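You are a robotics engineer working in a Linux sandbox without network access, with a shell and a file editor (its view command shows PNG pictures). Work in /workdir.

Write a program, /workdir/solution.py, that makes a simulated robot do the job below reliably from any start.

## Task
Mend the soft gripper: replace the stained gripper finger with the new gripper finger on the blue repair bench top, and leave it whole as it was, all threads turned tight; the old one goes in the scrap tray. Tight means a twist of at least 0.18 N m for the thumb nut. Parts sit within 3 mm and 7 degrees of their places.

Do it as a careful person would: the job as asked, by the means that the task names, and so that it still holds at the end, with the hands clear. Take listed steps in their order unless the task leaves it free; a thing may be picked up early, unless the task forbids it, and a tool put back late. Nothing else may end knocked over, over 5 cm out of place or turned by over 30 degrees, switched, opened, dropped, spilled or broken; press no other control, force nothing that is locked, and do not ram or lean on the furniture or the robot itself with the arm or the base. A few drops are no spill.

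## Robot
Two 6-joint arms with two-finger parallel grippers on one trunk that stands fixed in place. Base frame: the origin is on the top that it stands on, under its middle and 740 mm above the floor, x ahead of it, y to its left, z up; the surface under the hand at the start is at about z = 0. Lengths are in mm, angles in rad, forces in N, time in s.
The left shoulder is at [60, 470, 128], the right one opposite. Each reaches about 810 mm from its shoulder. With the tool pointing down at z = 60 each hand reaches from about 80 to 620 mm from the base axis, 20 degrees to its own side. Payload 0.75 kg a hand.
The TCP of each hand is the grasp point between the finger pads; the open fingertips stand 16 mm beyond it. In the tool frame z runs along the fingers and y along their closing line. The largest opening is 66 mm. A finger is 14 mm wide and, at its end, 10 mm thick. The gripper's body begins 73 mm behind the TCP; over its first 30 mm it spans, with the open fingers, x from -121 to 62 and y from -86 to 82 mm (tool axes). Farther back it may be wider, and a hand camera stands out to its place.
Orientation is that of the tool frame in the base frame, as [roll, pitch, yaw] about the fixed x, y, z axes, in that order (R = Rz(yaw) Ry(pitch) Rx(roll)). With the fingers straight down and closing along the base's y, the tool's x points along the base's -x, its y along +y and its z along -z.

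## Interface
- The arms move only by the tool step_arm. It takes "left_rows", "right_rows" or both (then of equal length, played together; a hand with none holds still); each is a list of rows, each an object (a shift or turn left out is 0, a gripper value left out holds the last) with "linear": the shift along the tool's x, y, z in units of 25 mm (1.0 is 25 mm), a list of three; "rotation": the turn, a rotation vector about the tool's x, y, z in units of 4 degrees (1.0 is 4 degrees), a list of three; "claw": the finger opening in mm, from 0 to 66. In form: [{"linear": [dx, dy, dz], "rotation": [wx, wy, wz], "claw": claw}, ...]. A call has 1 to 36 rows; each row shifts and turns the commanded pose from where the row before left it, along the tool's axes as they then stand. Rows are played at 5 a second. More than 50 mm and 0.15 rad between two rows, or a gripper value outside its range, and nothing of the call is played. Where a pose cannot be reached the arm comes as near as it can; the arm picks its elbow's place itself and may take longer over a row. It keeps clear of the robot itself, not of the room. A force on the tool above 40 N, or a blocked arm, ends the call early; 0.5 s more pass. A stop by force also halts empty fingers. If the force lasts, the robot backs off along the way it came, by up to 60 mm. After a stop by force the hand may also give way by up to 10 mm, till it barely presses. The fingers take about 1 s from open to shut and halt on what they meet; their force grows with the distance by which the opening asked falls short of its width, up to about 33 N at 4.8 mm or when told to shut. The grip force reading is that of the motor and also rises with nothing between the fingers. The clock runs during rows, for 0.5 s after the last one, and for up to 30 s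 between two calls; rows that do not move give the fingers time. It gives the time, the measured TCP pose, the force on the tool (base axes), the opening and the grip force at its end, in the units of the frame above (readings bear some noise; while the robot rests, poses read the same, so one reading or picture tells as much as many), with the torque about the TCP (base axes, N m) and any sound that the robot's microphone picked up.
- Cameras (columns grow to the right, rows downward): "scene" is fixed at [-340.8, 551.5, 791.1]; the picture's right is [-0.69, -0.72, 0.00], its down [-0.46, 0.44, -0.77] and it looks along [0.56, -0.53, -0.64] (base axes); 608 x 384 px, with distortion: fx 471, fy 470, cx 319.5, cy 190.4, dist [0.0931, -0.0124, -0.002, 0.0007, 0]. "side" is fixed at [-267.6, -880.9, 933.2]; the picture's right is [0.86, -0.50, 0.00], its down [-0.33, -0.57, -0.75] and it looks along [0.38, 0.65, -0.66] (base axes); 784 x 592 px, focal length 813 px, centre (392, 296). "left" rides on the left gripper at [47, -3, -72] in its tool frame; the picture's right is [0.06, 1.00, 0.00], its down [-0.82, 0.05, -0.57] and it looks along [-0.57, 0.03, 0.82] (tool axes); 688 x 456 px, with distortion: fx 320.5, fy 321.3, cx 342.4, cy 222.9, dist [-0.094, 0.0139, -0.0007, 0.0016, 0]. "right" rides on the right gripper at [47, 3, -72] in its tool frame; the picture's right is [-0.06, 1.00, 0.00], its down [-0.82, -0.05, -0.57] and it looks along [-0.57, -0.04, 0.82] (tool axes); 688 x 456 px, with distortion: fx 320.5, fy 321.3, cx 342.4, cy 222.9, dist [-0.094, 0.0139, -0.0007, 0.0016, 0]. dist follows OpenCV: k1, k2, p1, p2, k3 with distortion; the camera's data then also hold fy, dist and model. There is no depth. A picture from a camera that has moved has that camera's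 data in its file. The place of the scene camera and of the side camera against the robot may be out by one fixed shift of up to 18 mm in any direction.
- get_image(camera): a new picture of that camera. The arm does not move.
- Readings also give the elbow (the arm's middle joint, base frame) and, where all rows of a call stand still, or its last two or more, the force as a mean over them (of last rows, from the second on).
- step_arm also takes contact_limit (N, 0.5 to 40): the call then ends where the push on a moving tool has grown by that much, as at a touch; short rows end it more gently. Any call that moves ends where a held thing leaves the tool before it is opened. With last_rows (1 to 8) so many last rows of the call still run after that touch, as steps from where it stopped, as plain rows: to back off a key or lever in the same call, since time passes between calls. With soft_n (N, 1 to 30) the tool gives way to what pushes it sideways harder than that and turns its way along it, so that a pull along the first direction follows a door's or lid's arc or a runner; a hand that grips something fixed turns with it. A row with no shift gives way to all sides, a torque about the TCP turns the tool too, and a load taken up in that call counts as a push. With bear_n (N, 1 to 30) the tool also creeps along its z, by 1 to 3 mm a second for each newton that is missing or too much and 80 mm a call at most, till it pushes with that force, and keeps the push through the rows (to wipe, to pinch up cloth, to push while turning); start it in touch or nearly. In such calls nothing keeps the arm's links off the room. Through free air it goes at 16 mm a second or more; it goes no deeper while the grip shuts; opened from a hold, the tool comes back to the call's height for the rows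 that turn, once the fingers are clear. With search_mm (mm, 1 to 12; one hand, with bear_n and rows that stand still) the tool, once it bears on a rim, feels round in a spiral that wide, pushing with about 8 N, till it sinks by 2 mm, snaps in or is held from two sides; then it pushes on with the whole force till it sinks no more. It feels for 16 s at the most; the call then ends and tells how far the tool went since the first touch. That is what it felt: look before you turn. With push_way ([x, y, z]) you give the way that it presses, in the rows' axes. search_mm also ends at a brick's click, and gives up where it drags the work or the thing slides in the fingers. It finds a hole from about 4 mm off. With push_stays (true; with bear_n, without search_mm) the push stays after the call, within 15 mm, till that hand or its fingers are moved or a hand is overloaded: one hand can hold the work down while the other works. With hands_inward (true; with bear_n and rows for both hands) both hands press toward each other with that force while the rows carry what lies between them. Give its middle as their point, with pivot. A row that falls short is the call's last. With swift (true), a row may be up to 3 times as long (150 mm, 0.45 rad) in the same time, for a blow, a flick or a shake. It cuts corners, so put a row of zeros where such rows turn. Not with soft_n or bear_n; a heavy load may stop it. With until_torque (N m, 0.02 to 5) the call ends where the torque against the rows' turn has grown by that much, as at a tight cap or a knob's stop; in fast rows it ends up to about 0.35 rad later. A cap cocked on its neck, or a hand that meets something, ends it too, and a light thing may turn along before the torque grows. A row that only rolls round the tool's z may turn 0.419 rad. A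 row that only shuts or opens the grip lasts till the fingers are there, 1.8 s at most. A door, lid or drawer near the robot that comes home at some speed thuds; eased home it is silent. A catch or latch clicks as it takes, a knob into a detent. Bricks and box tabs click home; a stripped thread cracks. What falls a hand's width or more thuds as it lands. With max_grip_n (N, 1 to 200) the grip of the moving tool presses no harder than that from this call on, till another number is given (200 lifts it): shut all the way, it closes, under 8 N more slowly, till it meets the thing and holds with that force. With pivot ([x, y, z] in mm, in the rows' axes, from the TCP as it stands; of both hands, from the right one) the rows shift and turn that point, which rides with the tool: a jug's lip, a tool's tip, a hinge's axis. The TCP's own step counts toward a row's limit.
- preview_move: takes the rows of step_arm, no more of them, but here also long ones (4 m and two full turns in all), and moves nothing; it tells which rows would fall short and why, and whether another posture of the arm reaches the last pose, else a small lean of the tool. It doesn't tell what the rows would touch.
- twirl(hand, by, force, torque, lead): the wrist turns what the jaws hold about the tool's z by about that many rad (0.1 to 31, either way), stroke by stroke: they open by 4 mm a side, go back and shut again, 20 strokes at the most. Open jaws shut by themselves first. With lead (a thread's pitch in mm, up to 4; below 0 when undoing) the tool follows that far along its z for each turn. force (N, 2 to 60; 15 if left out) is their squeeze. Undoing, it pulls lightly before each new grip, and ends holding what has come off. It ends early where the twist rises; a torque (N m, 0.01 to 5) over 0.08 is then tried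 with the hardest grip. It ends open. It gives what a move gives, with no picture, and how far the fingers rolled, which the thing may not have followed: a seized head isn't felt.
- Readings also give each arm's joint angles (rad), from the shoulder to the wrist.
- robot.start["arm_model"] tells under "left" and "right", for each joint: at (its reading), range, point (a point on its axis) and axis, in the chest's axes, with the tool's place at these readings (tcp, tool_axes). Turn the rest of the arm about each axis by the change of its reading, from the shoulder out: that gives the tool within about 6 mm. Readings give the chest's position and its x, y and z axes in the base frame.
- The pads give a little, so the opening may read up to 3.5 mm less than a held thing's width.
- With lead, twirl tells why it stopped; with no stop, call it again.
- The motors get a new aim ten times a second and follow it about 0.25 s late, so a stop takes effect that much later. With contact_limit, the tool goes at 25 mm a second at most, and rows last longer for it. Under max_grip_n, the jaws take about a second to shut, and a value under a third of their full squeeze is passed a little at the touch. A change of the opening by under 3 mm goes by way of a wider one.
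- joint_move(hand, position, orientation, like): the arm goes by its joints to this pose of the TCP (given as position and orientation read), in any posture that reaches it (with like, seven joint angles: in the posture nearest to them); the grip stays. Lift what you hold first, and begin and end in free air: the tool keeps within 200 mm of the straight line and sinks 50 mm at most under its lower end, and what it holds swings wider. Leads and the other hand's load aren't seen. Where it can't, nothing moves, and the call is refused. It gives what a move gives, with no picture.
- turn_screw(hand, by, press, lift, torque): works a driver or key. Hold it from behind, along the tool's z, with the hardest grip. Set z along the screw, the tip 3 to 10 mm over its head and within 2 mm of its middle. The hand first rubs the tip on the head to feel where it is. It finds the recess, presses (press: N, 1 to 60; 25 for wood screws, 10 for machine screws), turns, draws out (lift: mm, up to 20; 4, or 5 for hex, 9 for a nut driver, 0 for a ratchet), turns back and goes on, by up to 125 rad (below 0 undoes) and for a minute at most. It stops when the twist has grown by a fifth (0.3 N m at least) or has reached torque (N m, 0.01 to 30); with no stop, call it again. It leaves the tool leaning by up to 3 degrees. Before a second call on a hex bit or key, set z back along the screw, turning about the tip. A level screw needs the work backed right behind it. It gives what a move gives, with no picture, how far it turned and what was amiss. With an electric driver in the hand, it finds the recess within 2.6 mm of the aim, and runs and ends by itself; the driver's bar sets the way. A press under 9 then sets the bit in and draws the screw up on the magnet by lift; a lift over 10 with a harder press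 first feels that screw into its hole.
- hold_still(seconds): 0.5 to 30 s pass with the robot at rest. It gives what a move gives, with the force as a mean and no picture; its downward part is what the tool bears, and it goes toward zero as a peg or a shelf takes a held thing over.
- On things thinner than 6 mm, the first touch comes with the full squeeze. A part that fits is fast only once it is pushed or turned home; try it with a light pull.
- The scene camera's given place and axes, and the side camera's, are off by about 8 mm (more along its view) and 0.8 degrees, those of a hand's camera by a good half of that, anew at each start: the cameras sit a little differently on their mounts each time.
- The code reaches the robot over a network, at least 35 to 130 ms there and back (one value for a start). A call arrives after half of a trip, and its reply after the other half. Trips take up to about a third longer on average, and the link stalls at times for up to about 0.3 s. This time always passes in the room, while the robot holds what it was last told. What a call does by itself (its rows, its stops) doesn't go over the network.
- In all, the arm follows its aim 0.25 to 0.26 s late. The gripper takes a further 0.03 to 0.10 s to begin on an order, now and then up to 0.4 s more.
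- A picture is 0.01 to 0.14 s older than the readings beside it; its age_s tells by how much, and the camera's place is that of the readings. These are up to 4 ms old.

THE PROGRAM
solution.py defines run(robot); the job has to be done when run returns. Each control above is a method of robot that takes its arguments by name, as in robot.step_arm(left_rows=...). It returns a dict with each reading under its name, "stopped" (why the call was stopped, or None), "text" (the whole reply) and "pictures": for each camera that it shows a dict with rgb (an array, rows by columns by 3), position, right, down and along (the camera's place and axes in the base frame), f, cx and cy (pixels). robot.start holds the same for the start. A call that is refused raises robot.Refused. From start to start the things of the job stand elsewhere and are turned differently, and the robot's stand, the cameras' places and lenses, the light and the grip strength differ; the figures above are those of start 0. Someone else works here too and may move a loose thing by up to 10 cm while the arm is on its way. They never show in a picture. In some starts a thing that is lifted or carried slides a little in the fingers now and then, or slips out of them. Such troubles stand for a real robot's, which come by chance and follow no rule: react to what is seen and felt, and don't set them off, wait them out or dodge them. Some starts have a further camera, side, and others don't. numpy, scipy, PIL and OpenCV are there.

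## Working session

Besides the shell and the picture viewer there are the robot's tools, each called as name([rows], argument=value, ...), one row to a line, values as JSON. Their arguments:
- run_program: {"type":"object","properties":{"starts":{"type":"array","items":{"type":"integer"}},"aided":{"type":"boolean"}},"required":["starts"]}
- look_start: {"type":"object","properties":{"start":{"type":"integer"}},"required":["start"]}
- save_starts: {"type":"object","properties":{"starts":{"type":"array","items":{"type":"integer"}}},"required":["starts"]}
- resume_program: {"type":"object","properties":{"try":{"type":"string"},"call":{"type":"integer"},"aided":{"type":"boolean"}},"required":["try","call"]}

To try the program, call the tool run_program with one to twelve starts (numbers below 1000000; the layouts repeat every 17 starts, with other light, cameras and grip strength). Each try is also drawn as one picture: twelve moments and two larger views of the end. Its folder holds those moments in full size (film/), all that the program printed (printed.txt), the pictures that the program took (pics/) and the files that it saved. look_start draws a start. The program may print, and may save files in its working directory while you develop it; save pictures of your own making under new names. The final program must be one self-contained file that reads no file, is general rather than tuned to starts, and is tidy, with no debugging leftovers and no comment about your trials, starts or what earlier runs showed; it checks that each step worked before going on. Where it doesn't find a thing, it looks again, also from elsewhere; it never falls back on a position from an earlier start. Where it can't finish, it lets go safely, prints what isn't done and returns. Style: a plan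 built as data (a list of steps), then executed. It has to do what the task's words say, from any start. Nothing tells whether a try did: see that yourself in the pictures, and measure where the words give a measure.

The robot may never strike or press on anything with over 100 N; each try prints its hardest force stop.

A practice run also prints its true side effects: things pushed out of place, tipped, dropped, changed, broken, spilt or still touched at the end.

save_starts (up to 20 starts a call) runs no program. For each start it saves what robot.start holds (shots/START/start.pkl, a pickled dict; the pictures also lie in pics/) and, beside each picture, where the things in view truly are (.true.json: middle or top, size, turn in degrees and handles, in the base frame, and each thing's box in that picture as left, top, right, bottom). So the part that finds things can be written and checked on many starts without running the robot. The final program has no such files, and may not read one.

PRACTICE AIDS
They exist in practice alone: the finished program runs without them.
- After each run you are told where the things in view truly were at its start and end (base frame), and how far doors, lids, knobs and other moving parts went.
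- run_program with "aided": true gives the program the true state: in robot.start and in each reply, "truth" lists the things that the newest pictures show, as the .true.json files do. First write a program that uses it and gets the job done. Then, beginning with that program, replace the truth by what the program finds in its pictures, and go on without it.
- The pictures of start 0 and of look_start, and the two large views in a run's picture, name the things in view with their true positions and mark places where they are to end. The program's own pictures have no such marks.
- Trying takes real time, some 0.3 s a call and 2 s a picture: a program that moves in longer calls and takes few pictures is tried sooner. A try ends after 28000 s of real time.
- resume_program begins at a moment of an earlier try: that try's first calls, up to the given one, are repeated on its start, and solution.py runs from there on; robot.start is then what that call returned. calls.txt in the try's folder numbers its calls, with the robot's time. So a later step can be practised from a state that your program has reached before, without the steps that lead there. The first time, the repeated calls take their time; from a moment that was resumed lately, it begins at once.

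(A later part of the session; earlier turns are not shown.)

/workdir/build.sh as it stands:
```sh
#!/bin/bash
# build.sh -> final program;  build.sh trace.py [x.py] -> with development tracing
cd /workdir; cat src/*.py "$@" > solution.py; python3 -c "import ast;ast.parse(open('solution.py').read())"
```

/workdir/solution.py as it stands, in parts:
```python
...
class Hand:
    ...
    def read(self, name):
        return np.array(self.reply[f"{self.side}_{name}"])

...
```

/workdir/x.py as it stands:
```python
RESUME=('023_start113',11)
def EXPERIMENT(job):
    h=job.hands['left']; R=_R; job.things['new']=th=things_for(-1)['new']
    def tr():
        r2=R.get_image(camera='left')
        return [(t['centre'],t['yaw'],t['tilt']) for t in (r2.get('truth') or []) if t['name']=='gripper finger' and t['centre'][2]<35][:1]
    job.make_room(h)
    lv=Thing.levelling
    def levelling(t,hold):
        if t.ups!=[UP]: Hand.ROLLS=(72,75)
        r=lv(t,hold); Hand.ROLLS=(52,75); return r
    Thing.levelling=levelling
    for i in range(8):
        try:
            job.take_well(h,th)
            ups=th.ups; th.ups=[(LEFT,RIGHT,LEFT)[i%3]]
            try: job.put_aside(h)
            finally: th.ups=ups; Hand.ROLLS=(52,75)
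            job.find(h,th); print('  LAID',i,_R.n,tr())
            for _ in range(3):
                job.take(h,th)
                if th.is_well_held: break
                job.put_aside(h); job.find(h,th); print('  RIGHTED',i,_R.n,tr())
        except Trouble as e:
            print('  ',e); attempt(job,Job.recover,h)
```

```bash
cd /workdir && ls && ./build.sh trace.py && wc solution.py && python -c "import ast;ast.parse(open('solution.py').read())" && cat src/70_plan* && cat sum.sh
```

```text
MV.pkl
NOM.pkl
V.pkl
build.sh
cs.pkl
dev.py
devlog.py
e.py
e1.py
e2.py
e3.py
e4.py
e5.py
e6.py
e7.py
e8.py
e9.py
ed.py
inj.py
ins.sh
kp.py
lagan.py
mk.sh
mont.py
pics
raw.py
runs
shots
solution.py
src
src_014
src_019
src_022
src_023
st.sh
start0
sum.sh
t1.py
t10.py
t11.py
t12.py
t13.py
t14.py
t15.py
t16.py
t17.py
t18.py
t19.py
t2.py
t20.py
t21.py
t22.py
t23.py
t24.py
t25.py
t26.py
t27.py
t28.py
t29.py
t3.py
t30.py
t31.py
t32.py
t33.py
t34.py
t35.py
t36.py
t37.py
t4.py
t5.py
t6.py
t7.py
t8.py
t9.py
tr.sh
trace.py
trk.py
v
vl.py
x.py
xc.py
xlib.py
xp.sh
 1657  9408 82519 solution.py


# ------------------------------------------------------------------------------------------------ the plan

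class Step(NamedTuple):
    what: str
    action: Callable
    hand: str  # the other one takes over if a loose part is out of this one's reach
    thing: str = None
    tries: int = 3


PLAN = [
    Step("find how the right camera sits", Job.calibrate, "right"),
    Step("find how the left camera sits", Job.calibrate, "left"),
    Step("find the soft gripper", Job.find_gripper, "right"),
    Step("find where the left hand truly is", Job.take_bearings, "left"),
    Step("find the scrap tray", Job.find, "right", "tray"),
    Step("unscrew the thumb nut", Job.take, "right", "nut", 8),
    Step("set the thumb nut aside", Job.set_aside, "right", "nut", 8),
    Step("set the collar aside", Job.set_aside, "right", "collar", 8),
    Step("put the stained finger in the scrap tray", Job.scrap, "right", "old", 10),
    Step("see that the thumb nut is out of the way", Job.set_aside, "right", "nut", 8),
    Step("see that the collar is out of the way", Job.set_aside, "right", "collar", 8),
    Step("fit the new finger", Job.fit, "left", "new", 12),
    Step("put the collar back", Job.fit, "right", "collar", 12),
    Step("start the thumb nut on its thread", Job.start_thread, "right", "nut", 12),
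    Step("screw the thumb nut down tight", Job.screw_down, "right", "nut", 6),
    Step("see that the other thumb nut is tight too", Job.tighten_other, "left"),
    Step("see that the stained finger still lies in the tray", Job.scrap, "right", "old", 6),
    Step("move the hands clear", Job.withdraw, "right"),
]


def attempt(job, action, *arguments):
    """Runs an action; gives the trouble that it met, if any."""
    try:
        action(job, *arguments)
    except (Trouble, job.robot.Refused, ValueError) as trouble:
        print(f"  {trouble}")
        return trouble
    return None


def carry_out(job, step):
    print(step.what)
    hand = next((hand for hand in job.hands.values() if hand.load), job.hands[step.hand])
    things = [job.things[step.thing]] if step.thing else []
    for _ in range(step.tries):
        trouble = attempt(job, Job.make_room, hand) or attempt(job, step.action, hand, *things)
        if not trouble:
            return True
        if attempt(job, Job.recover, hand):
            attempt(job, Job.recover, hand)
        if isinstance(trouble, OutOfReach) and not hand.load:
            hand = job.other(hand)
    attempt(job, Job.give_up, hand)
    return False


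def run(robot):
    job = Job(robot)
    for number, step in enumerate(PLAN):
        if not carry_out(job, step):
            print("Not done: " + "; ".join(left.what for left in PLAN[number:]))
            return
    print("Done: the new finger is fitted, both thumb nuts are tight, and the stained finger lies in the scrap tray.")
#!/bin/bash
# sum.sh RUN: the troubles of each start, by step
for d in /workdir/runs/$1_*; do echo -n "${d##*start}: "; awk '/^== step/{k=$3; p=0; t=$6} /^  [a-zA-Z]/||/^Not/||/^Done/{ if(!p) printf "[%s] ",k; p=1; s=$0; sub(/^ +/,"",s); gsub(/the |thumb | hand| is| was/,"",s); if(s~/no longer in jaws/) next; if(s~/^INJECT/){s="INJ"}; s=substr(s,1,30); if(s==last){printf "+"} else printf "%s; ",s; last=s} END{print t}' $d/trace.txt; done
```

```bash
cd /workdir && cat src/60_job*
```

```text
# ------------------------------------------------------------------------------------------------ the job

VIEW_HEIGHT = 220.0
REST = dict(left=(190, 310, VIEW_HEIGHT), right=(250, -290, VIEW_HEIGHT))
SURVEY = dict(left=[(110, 230), (260, 220), (30, 280), (200, 60), (90, 70), (340, 90), (220, 380)],
              right=[(130, -250), (280, -200), (200, -40), (30, -230), (90, -70), (340, -60), (280, -360)])
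SET_ASIDE = dict(left=(-40, 10, -90), right=(90, 155, 25, -40))  # how far ahead of the studs things are put down
TIGHT = 0.18  # N m


class Job:
    def __init__(self, robot):
        self.robot = robot
        self.hands = {side: Hand(robot, side) for side in ("left", "right")}
        self.base = None  # the pose of the soft gripper
        self.side = -1  # of the stained finger
        self.things = things_for(self.side)
        self.stack = ["old", "collar", "nut"]  # what is on the stud
        self.blocked = []  # tool poses that the hand did not get down to
        self.spare_turn = iter([3] * 10 + [2])  # what the other nut may be turned in all, in degrees

    # ---- knowing where things are

    @property
    def stud(self):
        return self.base @ Pose(p=[0, self.side * STUD_OFFSET, 0])

    def key_of(self, thing):
        return next(key for key in self.things if self.things[key] is thing)

    def is_fitted(self, thing):
        return self.key_of(thing) in self.stack

    def seated(self, keys, side=Pose()):
        """These parts, each with the pose that it has on the stud, in the soft gripper's frame."""
        return [(self.things[key], side @ Pose(p=[0, self.side * STUD_OFFSET, self.things[key].seat])) for key in keys]

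    def sound_parts(self):
        """The parts on the side that needs no mending."""
        return self.seated(("new", "collar", "nut"), MIRROR)

    def fitted_parts(self):
        return self.seated(self.stack) + self.sound_parts()

    def gripper_shape(self):
        return assembled(self.fitted_parts(), BASE_SHAPE)

    def landmarks(self):
        """The soft gripper without the edges of the parts being worked on, which have play or are halfway on."""
        return Shape([assembled(self.sound_parts(), BASE_SHAPE).edges], self.gripper_shape().solids)

    def others(self, thing):
        """All parts but this one, each with its pose."""
        return ([(part, self.base @ seat) for part, seat in self.fitted_parts()]
                + [(part, part.place) for part in self.things.values() if part.place and part is not thing])

    def obstacles(self, thing):
        return assembled(self.others(thing), BASE_SHAPE.at(self.base))

    def correct_pose(self, hand, picture):
        """Corrects the hand's pose by the soft gripper in its picture; tells whether that was seen."""
        eye, matches = hand.camera.inverse, []
        for spread in ([0.7] * 3 + [2.5] * 3, [3, 3, 4, 9, 9, 9], [3, 3, 4, 14, 14, 9]):
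            matches.append(picture.fit(self.landmarks(), eye @ self.base, eye @ level(hand.pose.p), spread,
                                       hand.own_mask(picture)))
            if matches[-1].good(0.64, 70):
                break
        match = max(matches, key=lambda match: match.evidence)
        if match.good(0.54, 70):
            hand.correct(self.base @ match.pose.inverse @ hand.mount.inverse)
        return match.good(0.54, 70)

    def sight(self, hand):
        picture = hand.look()
        if not self.correct_pose(hand, picture):
            raise Trouble("the soft gripper is not seen")
        return picture

    def locate(self, hand, picture, thing, guesses, spread, least=0.5, obstacles=None):
        """The pose near one of the guesses, and outside the obstacles, in which the picture shows a thing best."""
        spread = np.array(spread, float) * [1, 1, not thing.is_round, 1, 1, 1]
        mask = hand.jaws_mask(picture, 1) if thing is hand.load else hand.own_mask(picture)
        eye, coloured, matches = hand.camera.inverse, picture.coloured(thing.colour), []
        for guess in guesses:
            match = picture.fit(thing.shape_from(guess.inverse(hand.camera.p)), eye @ guess,
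                                eye @ Pose(guess.R, guess(thing.middle)), spread, mask)
            covered = picture.cover(thing.shape.at(match.pose), 0) & ~mask
            if (match.good(least, 24) and covered.any() and coloured[covered].mean() > 0.25
                    and not (obstacles and obstacles.clearance(hand.camera(match.pose(thing.middle))) < -4)):
                black = picture.cover(thing.pad_from(match.pose.inverse.p).at(match.pose), 0)
                matches.append((match.evidence * (coloured ^ black)[covered].mean(), match.pose))
        return hand.camera @ max(matches, key=lambda match: match[0])[1] if matches else None

    def patches(self, hand, picture, thing):
        """The largest patches of a thing's colour that are neither other parts nor printed on the leaflet: the
        outline of each, about where it lies, and whether that is at the soft gripper."""
        alike = ("brass", "brown") if thing.colour == "brown" else (thing.colour,)
        twins = assembled((part, place) for part, place in self.others(thing) if part.colour in alike)
        mask = hand.own_mask(picture) | picture.cover(twins.at(hand.camera.inverse), 5)
        found, gripper = [], self.gripper_shape().at(self.base)
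        for pixels, on_white in picture.patches(thing.colour, mask):
            spot = picture.cast(pixels, hand.camera, 15).mean(0)
            at_gripper = gripper.clearance(np.linspace(spot, hand.camera.p, 20)[:8]) < 35
            if (at_gripper or not on_white) and norm(spot - hand.shoulder) < 700 and spot[0] > -120:
                found.append((pixels, spot, at_gripper))
        return sorted(found, key=lambda patch: -len(patch[0]))[:3]

    def recognise(self, hand, picture, thing, least=0.62):
        """Looks for a loose thing in a picture, in any attitude; notes its place and tells whether it was seen."""
        patches = self.patches(hand, picture, thing)
        if any(at_gripper for _, _, at_gripper in patches):
            sighted = self.correct_pose(hand, picture)
            patches = [patch for patch in self.patches(hand, picture, thing) if sighted or not patch[2]]
        guesses = [thing.place] if thing.place else []
        for pixels, _, at_gripper in patches:
            guesses += thing.guesses(picture, hand.camera, pixels, 75 * at_gripper)
        if any(at_gripper for _, _, at_gripper in patches):
            guesses.append(self.stud.raised(thing.seat + 3))
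        twins = [place(part.middle) for part, place in self.others(thing) if part.colour == thing.colour]
        guesses = [guess for guess in guesses if all(norm(guess(thing.middle) - twin) > 18 for twin in twins)]
        place = self.locate(hand, picture, thing, guesses, [3, 3, 4, 6, 6, 5], least, self.obstacles(thing))
        if place:
            thing.found_at(place)
        return bool(place)

    def view(self, hand, spot, turned=False):
        """Takes a picture of a spot on the bench, looking ahead or else away from the shoulder."""
        facing = level([*spot[:2], VIEW_HEIGHT], hand.bearing(np.r_[spot[:2], 0]) if turned else 0)
        x, y, z = facing([-60, 0, 0])
        hand.rise()
        with suppress(Trouble):
            hand.travel(downward([np.clip(x, 70 if abs(y) < 150 else -40, 310), y, z], facing.yaw))
        return hand.look()

    def find(self, hand, thing):
        """Looks for a loose thing: where it was, where its colour shows, then all over the hand's side."""
        first = thing.place(thing.middle) if thing.place else thing.lost_at
        views = [(first, turned) for turned in (False, True) if first is not None]
        views += [(spot, turned) for turned in (False, True) for spot in SURVEY[hand.side]]
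        followed = []
        while views:
            aim, turned = views.pop(0)
            picture = self.view(hand, aim, turned)
            if self.recognise(hand, picture, thing):
                spot = thing.place(thing.middle)
                if norm(spot[:2] - aim[:2]) > 40:
                    self.recognise(hand, self.view(hand, spot, turned), thing)
                return
            for _, spot, _ in reversed(self.patches(hand, picture, thing)):
                if len(followed) < 6 and all(norm(spot - other) > 40 for other in followed):
                    followed.append(spot)
                    views[:0] = [(spot, False), (spot, True)]
        raise OutOfReach(f"the {hand.side} hand does not find the {thing.name}")

    def recognise_gripper(self, hand, picture):
        """Fits the soft gripper to each pair of brass nuts; the stained finger tells its side."""
        mask = hand.own_mask(picture)
        nuts = [picture.cast(pixels, hand.camera, 76).mean(0) for pixels, _ in picture.patches("brass", mask)]
        eye = hand.camera.inverse
        for a, b in permutations(nuts, 2):
            if abs(norm(a - b) - 2 * STUD_OFFSET) < 15:
                guess = level([*(a + b)[:2] / 2, 0], heading(a - b) - 90)
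                match = picture.fit(self.gripper_shape(), eye @ guess, eye @ guess.raised(76), [3, 3, 3, 4, 4, 8], mask)
                if match.good(0.62, 200):
                    green = [picture.coloured("green")[picture.cover(FINGER_SHAPE.at(
                        match.pose @ Pose(p=[0, side * STUD_OFFSET, 30])), 0)].sum() for side in (-1, 1)]
                    self.side = -1 if green[0] < green[1] else 1
                    self.things = things_for(self.side)
                    return match.pose
        return None

    def see_on_stud(self, hand, stud, thing):
        """Looks at a stud from above; gives the thing's pose in the stud's frame, or None."""
        picture = self.sight(hand)
        place = self.locate(hand, picture, thing, [stud.raised(thing.seat + 2)], [0.7, 0.7, 3, 1, 1, 4])
        return stud.inverse @ place if place else None

    # ---- taking, carrying and putting down

    def check_hold(self, hand, picture=None):
        """Makes sure that the load is still held and, from a picture, how."""
        thing = hand.load
        if not hand.grips(thing):
            raise Trouble(f"the {thing.name} has slipped out")
        if picture:
            slid = [hand.pose @ hold for hold in thing.slid()]
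            place = (self.locate(hand, picture, thing, [hand.pose @ thing.hold], [1.5, 1.5, 1, 2, 2, 2], 0.66)
                     or self.locate(hand, picture, thing, slid, [5, 6, 4, 4, 4, 4]))
            thing.hold_is_seen = bool(place)
            if place:
                thing.hold = hand.pose.inverse @ place

    @contextmanager
    def trying(self, tool):
        """Keeps a tool pose in mind as blocked unless what is done there succeeds."""
        self.blocked.append(tool)
        yield
        self.blocked.pop()

    def choose(self, hand, options):
        """The cheapest option (a cost, a tool pose and more) that the arm reaches. Poses cost extra if they were
        blocked before, or if the hand's body or the wrist comes near the leaflet behind the soft gripper."""
        def cost(option):
            tool = option[1]
            x, y, _ = self.base.inverse(tool([(-121, 0, -73), (0, 0, -1.7 * hand.WRIST)])).T
            blocked = sum(norm(tool.p - pose.p) < 8 and norm(turn_of(tool.R @ pose.R.T)) < 20 for pose in self.blocked)
            return option[0] + 60 * blocked + max(0, *(y > -100) * (x - 170)) / 2

        options = [option for option in options if abs(hand.twist(option[1])) <= hand.TWIST]
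        for option in sorted(options, key=cost)[:40]:
            if hand.reaches(option[1]):
                return option[1:]
        raise OutOfReach(f"the {hand.side} arm does not reach there")

    def working_yaw(self, hand, thing, point):
        """The hand's heading for fitting a thing: the nut is to be screwed on with one long roll."""
        return hand.bearing(point) + hand.TWIST - 2 if thing.is_threaded else self.base.yaw

    def choose_grasp(self, hand, thing, loyalty=0.0):
        """A tool pose for taking a loose thing, the jaws' opening, and how much room they have there. Loyalty is
        the cost of each degree that the hand would have to turn."""
        obstacles, options = self.obstacles(thing), []
        for cost, tool, width in thing.grasps(self.working_yaw(hand, thing, thing.place(thing.middle))):
            cost += loyalty * norm(turn_of(tool.R @ hand.pose.R.T))
            for spare in (20, 12, 7):
                room = obstacles.clearance(tool(hand_hull(width + spare)))
                options.append((cost + 200 / spare + 40 * max(0, 3 - room), tool, width + spare, room))
                if room > 3:
                    break
        return self.choose(hand, options)

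    def hover_over_loose(self, hand, thing):
        """Brings the open jaws over a loose thing and looks again from close by; gives the pose to grasp it at."""
        tool, opening, room = self.choose_grasp(hand, thing)
        for _ in range(4):
            with self.trying(tool):
                hand.set_jaws(opening)
                hand.travel(tool.backed(55))
                if not self.recognise(hand, hand.look(), thing, 0.46):
                    raise Trouble(f"the {thing.name} is not seen from close by")
            tool, opening, room = self.choose_grasp(hand, thing, 0.6)
            if room < 0 and not thing.was_dragged:
                self.drag_clear(hand, thing)
                raise Trouble(f"the jaws had no room round the {thing.name}")
            if hand.is_at(tool.backed(55), 20, 20, 18):
                thing.was_dragged = False
                if abs(opening - hand.opening) > 1.5:
                    hand.set_jaws(opening)
                return tool
        raise Trouble(f"it is not clear how the {thing.name} lies")

    def drag_clear(self, hand, thing):
        """Presses the shut jaws on a thing and draws it toward more room."""
        obstacles, hull, body = self.obstacles(thing), hand_hull(0), thing.place(thing.shape.edges[:, :3])
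        options = []
        for grip, way, yaw in product(thing.grips, range(0, 360, 30), range(0, 360, 90)):
            point, pull = thing.place(grip), self.base.R @ turn([0, 0, way]) @ [28, 0, 0]
            near = body[(norm((body - point)[:, :2]) < 16) & (body[:, 2] > point[2])]
            tool = downward([*point[:2], near[:, 2].max() + 16], self.base.yaw + yaw)
            rooms = [obstacles.clearance(np.vstack([near, tool(hull)]) + share * pull) for share in (0, 0.3, 0.6, 1)]
            options.append((10 * max(0, 1 - min(rooms)) - obstacles.clearance(point + pull), tool, pull))
        tool, pull = self.choose(hand, options)
        thing.was_dragged = True
        hand.travel(tool.raised(45))
        hand.set_jaws(0, 5)
        hand.go(tool.raised(10), 1.5, 4, 8)
        hand.lower(tool, 3)
        hand.bear(5, [{}] * 3 + [{"linear": (hand.pose.R.T @ pull / 14 / 25).tolist()}] * 14)

    def hover_over_fitted(self, hand, thing):
< truncated lines 273-330 >
...verything in all these poses."""
        bulk = self.bulk(hand)
        return 20 + self.obstacles(hand.load).lift_over(np.vstack([pose.at_height(0)(bulk) for pose in poses]), 15)

    def carry(self, hand, goal):
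        """Takes the load to a goal, no higher than the things on the way call for. A finger is turned beside the
        soft gripper, where its tip has room."""
        legs = [goal]
        if not hand.load.is_round and not hand.is_at(goal, 80, np.inf, 20):
            beside = self.base([0, np.sign(hand.shoulder[1]) * 220, 0])
            legs = [hand.twisted(beside, hand.twist(hand.pose)), downward(beside, goal.yaw + 180), goal]
            if hand.is_at(goal, np.inf, np.inf, 20):
                legs = legs[1:]
        for leg in legs:
            height = self.passing_height(hand, hand.way(hand.pose, leg, 20))
            hand.rise(height, 7)
            hand.go(leg.at_height(max(height, leg.p[2])), 10, 9, degrees=4)
            self.check_hold(hand)
        hand.go(goal, 10, 9, 15, 4)

    def standing(self, hand, spot, yaw, obstacles):
        """The tool's pose, with that heading, that sets the load down at a spot as upright as the hand allows."""
        thing = hand.load
        tool = downward([0, 0, 0], yaw) @ Pose(thing.levelling(thing.hold)[0])
        tool = tool.moved([*spot[:2], 0] - tool(thing.hold(thing.middle)))
        return tool.raised(obstacles.lift_over(tool(self.bulk(hand, 2)), 0))

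    def put_down(self, hand, spots, yaws, room):
        """Sets the load down at the best of these spots and headings, with that much room round it if possible."""
        thing, obstacles, bulk = hand.load, self.obstacles(hand.load), self.bulk(hand)

        def option(rank, spot, yaw):
            tool = self.standing(hand, spot, yaw, obstacles)
            cramped = max(0, room - obstacles.clearance(tool(bulk))) if room else 0
            return rank + 5 * cramped + abs(hand.twist(tool) - hand.twist(hand.pose)) / 30, tool, spot, yaw

        options = [option(rank, spot, yaw) for rank, spot in enumerate(spots) for yaw in yaws]
        tool, spot, yaw = self.choose(hand, options)
        with self.trying(tool):
            self.carry(hand, tool.raised(22))
            self.check_hold(hand, hand.look())
            if not hand.is_at(tool := self.standing(hand, spot, yaw, obstacles), 12, 40, 8):
                self.carry(hand, tool.raised(22))
            on_edge = abs(hand.side_lean - hand.ROLLS[0]) < 10  # then it has to touch down, or it tips back
            hand.lower(tool, 18 if on_edge else 2)
            self.check_hold(hand)
            if thing.hold_is_seen and hand.pose.p[2] > tool.p[2] + 10 + slope(-tool.R[:, 2]) / 4:
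                raise Trouble(f"something is in the way of the {thing.name}")
        self.let_go(hand, 9 if on_edge else 20)

    def put_aside(self, hand):
        sign = np.sign(hand.shoulder[1])
        spots = [self.base([x, sign * y, 0]) for y in (165, 220) for x in SET_ASIDE[hand.side]]
        self.put_down(hand, spots, hand.pose.yaw + 180 + np.arange(0, 360, 30), 25)

    def let_go(self, hand, spare=20):
        thing = hand.load
        thing.place, thing.hold, hand.load = hand.pose @ thing.hold, None, None
        hand.set_jaws(hand.opening + spare)
        if hand.side_lean > 30:
            hand.go(hand.pose.backed(45), stride=8)
        hand.rise()

    # ---- at the stud

    def on_stud(self, hand, height):
        """The tool's pose that has the load on the stud's axis, with its underside at that height."""
        thing = hand.load
        tool = self.stud.raised(height) @ thing.hold.inverse
        if thing.is_round:
            tool = tool.turned_about(self.stud.p, [0, 0, self.working_yaw(hand, thing, self.stud.p) + 180 - tool.yaw])
        return tool

    def line_up(self, hand):
        """Brings the load's hole just over the stud."""
        self.carry(hand, self.on_stud(hand, STUD_TOP + 20))
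        for _ in range(2):
            self.check_hold(hand, self.sight(hand))
            if not hand.load.is_well_held:
                raise Trouble(f"the {hand.load.name} has slid in the jaws")
            if hand.is_at(self.on_stud(hand, STUD_TOP + 14), 7, 16, 3):
                break
            hand.go(self.on_stud(hand, STUD_TOP + 14), 2, 6, 8)

    def enter(self, hand, height):
        """Lowers the load onto the stud, at most to that height. The soft arm strays on its way down, much the same
        each time: if the load lands beside the stud's axis, the next try aims against that."""
        aim = np.zeros(3)
        for _ in range(3):
            hand.go(self.on_stud(hand, STUD_TOP + 6).moved(aim), 0.9, 4.5, 8)
            hand.lower(self.on_stud(hand, height).moved(aim), 2)
            self.check_hold(hand)
            miss = hand.pose.p - self.on_stud(hand, STUD_TOP).p
            if miss[2] < -2.2 or norm(miss[:2]) < 1.1:
                return
            aim[:2] -= 0.6 * miss[:2]

    def slide_home(self, hand):
        """Lets the load down the stud onto its seat; where it catches, feels round for the way on."""
        seated = self.on_stud(hand, hand.load.seat)
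        self.enter(hand, hand.load.seat)
        for _ in range(6):
            height = hand.pose.p[2]
            if hand.is_at(seated, 4, 2.5, 5):
                return
            if norm((hand.pose.p - seated.p)[:2]) > 4 or height < seated.p[2]:
                break
            hand.lower(seated, 2)
            if hand.pose.p[2] > max(height - 2, seated.p[2] + 2.5):
                hand.bear(6, [{}] * 3, search_mm=3)
            self.check_hold(hand)
        raise Trouble(f"the {hand.load.name} does not go home")

    def reach_for_nut(self, hand, stud, twist):
        """Brings the open jaws down round the nut on a stud; gives the height of its underside."""
        nut = self.things["nut"]
        hand.set_jaws(nut.width + 20)
        hand.travel(hand.twisted(stud.raised(hand.SAFE_HEIGHT).p, twist))
        seen = self.see_on_stud(hand, stud, nut)
        if not seen:
            raise Trouble("the thumb nut is not seen on the stud")
        tool = hand.twisted(stud.raised(seen.p[2] + GRIP_HEIGHT).p, twist)
        hand.go(tool.raised(18), 1.5, 4, 8)
        hand.lower(tool)
        return seen.p[2]

    def regrip_nut(self, hand, stud, height, twist, grip=200):
        """Opens the jaws, rolls the wrist back, and grips the nut, whose underside is at that height."""
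        nut = self.things["nut"]
        hand.set_jaws(nut.width + 12)
        hand.roll(hand.twist(hand.pose) - twist)
        hand.go(hand.twisted(stud.raised(height + GRIP_HEIGHT).p, twist), 2, 2.5, 8)
        hand.set_jaws(0, grip)
        if not hand.grips(nut):
            raise Trouble("the jaws missed the thumb nut")

    def comes_off(self, hand):
        """Pulls lightly at what the jaws hold; tells whether it rises."""
        height = hand.pose.p[2]
        hand.bear(-4, [{}] * 7)
        return hand.pose.p[2] > height + 1.5

    def unscrew(self, hand, nut):
        try:
            height = self.reach_for_nut(hand, self.stud, -hand.TWIST)
            for _ in range(14):
                self.regrip_nut(hand, self.stud, height, -hand.TWIST)
                if not hand.roll(-2 * hand.TWIST, PITCH):
                    raise Trouble("the thumb nut does not turn")
                height = min(height + 2 * hand.TWIST / 360 * PITCH, STUD_TOP - 2)
                if height > STUD_TOP - 4 and self.comes_off(hand):
                    break
            else:
                raise Trouble("the thumb nut does not come off")
        finally:
            self.stack.remove("nut")
            nut.place = self.stud.raised(nut.seat + 2)
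        self.lift(hand, nut, nut.grasp.inverse)

    def run_down(self, hand, nut):
        """Screws the nut on with a light grip till it resists."""
        height = self.reach_for_nut(hand, self.stud, hand.TWIST)
        for _ in range(14):
            self.regrip_nut(hand, self.stud, height, hand.TWIST, 12)
            if not hand.roll(2 * hand.TWIST, PITCH, until_torque=0.1):
                hand.set_jaws(nut.width + 20)
                return hand.rise()
            height = max(height - 2 * hand.TWIST / 360 * PITCH, nut.seat)
        raise Trouble("the thumb nut does not come to a stop")

    def tighten_on(self, hand, stud, notches, aim):
        """Turns a nut on by these notches till the twist is up to the aim; the friction in the wrist reads as
        twist too, so the aim lies well above what is asked."""
        nut, torque = self.things["nut"], 0.0
        if self.reach_for_nut(hand, stud, 30) > nut.seat + 3.5:
            raise Trouble("the thumb nut is not down on the collar")
        self.regrip_nut(hand, stud, nut.seat, 30)
        for notch in notches:
            hand.roll(notch)
            if hand.read("torque")[2] > TIGHT and (torque := hand.torque()) > aim:
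                break
        hand.set_jaws(nut.width + 20)
        hand.rise()
        if torque < 1.2 * TIGHT:
            raise Trouble("the thumb nut does not get tight")

    # ---- steps

    def calibrate(self, hand):
        if not hand.calibrate(Picture(self.robot.start["pictures"][hand.side])):
            hand.set_jaws(hand.OPEN)
            if not any(hand.calibrate(self.view(hand, spot)) for spot in SURVEY[hand.side][:2]):
                raise Trouble("the jaws are not recognised in the picture")

    def withdraw(self, hand):
        hand.travel(downward(REST[hand.side]))

    def find_gripper(self, hand):
        for spot in ((220, -20), (220, 90), (220, -140), (320, 0), (140, -60)):
            found = self.recognise_gripper(hand, self.view(hand, spot))
            if found:
                break
        else:
            raise Trouble("the soft gripper is not found")
        seen = hand.camera @ found
        self.base = level([*seen.p[:2], 0], seen.yaw)
        hand.correct(self.base @ found.inverse @ hand.mount.inverse)
        first_read, first_true = hand.reading.p, hand.pose.p
        hand.travel(downward(self.base.p + [-30, np.sign(hand.shoulder[1]) * 170, VIEW_HEIGHT]))
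        self.sight(hand)
        # The way that the hand went between the two pictures tells how the soft gripper is truly turned.
        in_base = self.base.inverse @ hand.pose
        askew = heading(hand.reading.p - first_read) - heading(hand.pose.p - first_true)
        self.base = level(self.base.p, self.base.yaw + askew)
        hand.correct(self.base @ in_base)

    def take_bearings(self, hand):
        for offset in ((0, 0, 180), (-30, 60, 220), (-50, 0, 220)):
            hand.travel(downward(self.base.p + offset))
            if self.correct_pose(hand, hand.look()):
                return
        raise Trouble("the soft gripper is not seen")

    def set_aside(self, hand, thing):
        """Sees that a part lies clear of the others. If it has rolled under the stained finger, it has to wait."""
        if not hand.load and not self.is_fitted(thing):
            if not thing.place:
                self.find(hand, thing)
            middle = thing.place(thing.middle)
            x, y, z = self.stud.inverse(middle)
            is_covered = "old" in self.stack and -130 < x < -20 and abs(y) < 32 and z < 24
            if is_covered or (z < 24 and self.obstacles(thing).clearance(middle) > 30):
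                return
        self.take(hand, thing)
        self.put_aside(hand)
        self.find(hand, thing)

    def lies_in_tray(self, hand, finger):
        tray = self.things["tray"]
        self.find(hand, tray)
        self.find(hand, finger)
        return (abs(tray.place.inverse(finger.place(finger.shape.corners))[:, :2]) < [96, 66]).all()

    def scrap(self, hand, finger):
        tray = self.things["tray"]
        if hand.load or self.is_fitted(finger) or not self.lies_in_tray(hand, finger):
            self.take(hand, finger)
            self.carry(hand, downward([*tray.place.p[:2], 110], self.base.yaw).moved([30, 0, 0]))
            if not self.recognise(hand, hand.look(), tray):
                self.find(hand, tray)
            askew = (hand.pose @ finger.hold).yaw - hand.pose.yaw
            self.put_down(hand, [tray.place.p], tray.place.yaw - askew + np.array([0, 180]), 0)
            if not self.lies_in_tray(hand, finger):
                raise Trouble("the stained finger is not in the tray")

    def fit(self, hand, thing):
        self.take_well(hand, thing)
        self.line_up(hand)
        self.slide_home(hand)
        self.let_go(hand)
        self.stack.append(self.key_of(thing))
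        thing.place = None
        seen = self.see_on_stud(hand, self.stud, thing)
        if not seen or norm(seen.p[:2]) > 2.5 or abs(seen.p[2] - thing.seat) > 4 or abs(seen.yaw) > 6:
            raise Trouble(f"the {thing.name} does not sit in its place")

    def start_thread(self, hand, nut):
        self.take_well(hand, nut)
        for feel_round in (False, True):
            self.line_up(hand)
            self.enter(hand, STUD_TOP - 2)
            if feel_round:
                hand.bear(6, [{}] * 3, search_mm=3)
            hand.bear(4, [{"rotation": [0, 0, 2 * hand.TWIST / 16 / 4]}] * 16, until_torque=0.15)
            self.check_hold(hand)
            if not self.comes_off(hand):
                self.let_go(hand)
                self.stack.append("nut")
                nut.place = None
                return
        raise Trouble("the thread does not take")

    def screw_down(self, hand, nut):
        self.run_down(hand, nut)
        self.tighten_on(hand, self.stud, [4] * 40, 1.9 * TIGHT)

    def tighten_other(self, hand):
        stud = self.base @ Pose(p=[0, -self.side * STUD_OFFSET, 0])
        self.tighten_on(hand, stud, self.spare_turn, 1.6 * TIGHT)

    # ---- between tries

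    def other(self, hand):
        return self.hands["left" if hand.side == "right" else "right"]

    def make_room(self, hand):
        self.withdraw(self.other(hand))

    def recover(self, hand):
        """After a failed try: notes a lost load, frees the jaws and rises."""
        thing = hand.load
        if thing and not hand.grips(thing):
            print(f"  the {thing.name} is no longer in the jaws")
            thing.lost_at, thing.hold, hand.load = (hand.came_from.p + hand.pose.p) / 2, None, None
        if hand.load:
            hand.stand_straight(self.passing_height(hand, [hand.pose, hand.straight]))
            self.check_hold(hand, hand.look())
        else:
            if hand.read("grip_force") > 4:
                hand.set_jaws(hand.opening + 12)
            hand.stand_straight()
            hand.set_jaws(hand.OPEN)

    def give_up(self, hand):
        """Sets down what the hand holds, in a clear place or else right below, and gets out of the way."""
        if hand.load:
            with suppress(Trouble):
                self.put_aside(hand)
        if hand.load:
            hand.lower(hand.pose.at_height(GRIP_HEIGHT))
            self.let_go(hand)
        self.withdraw(hand)
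```

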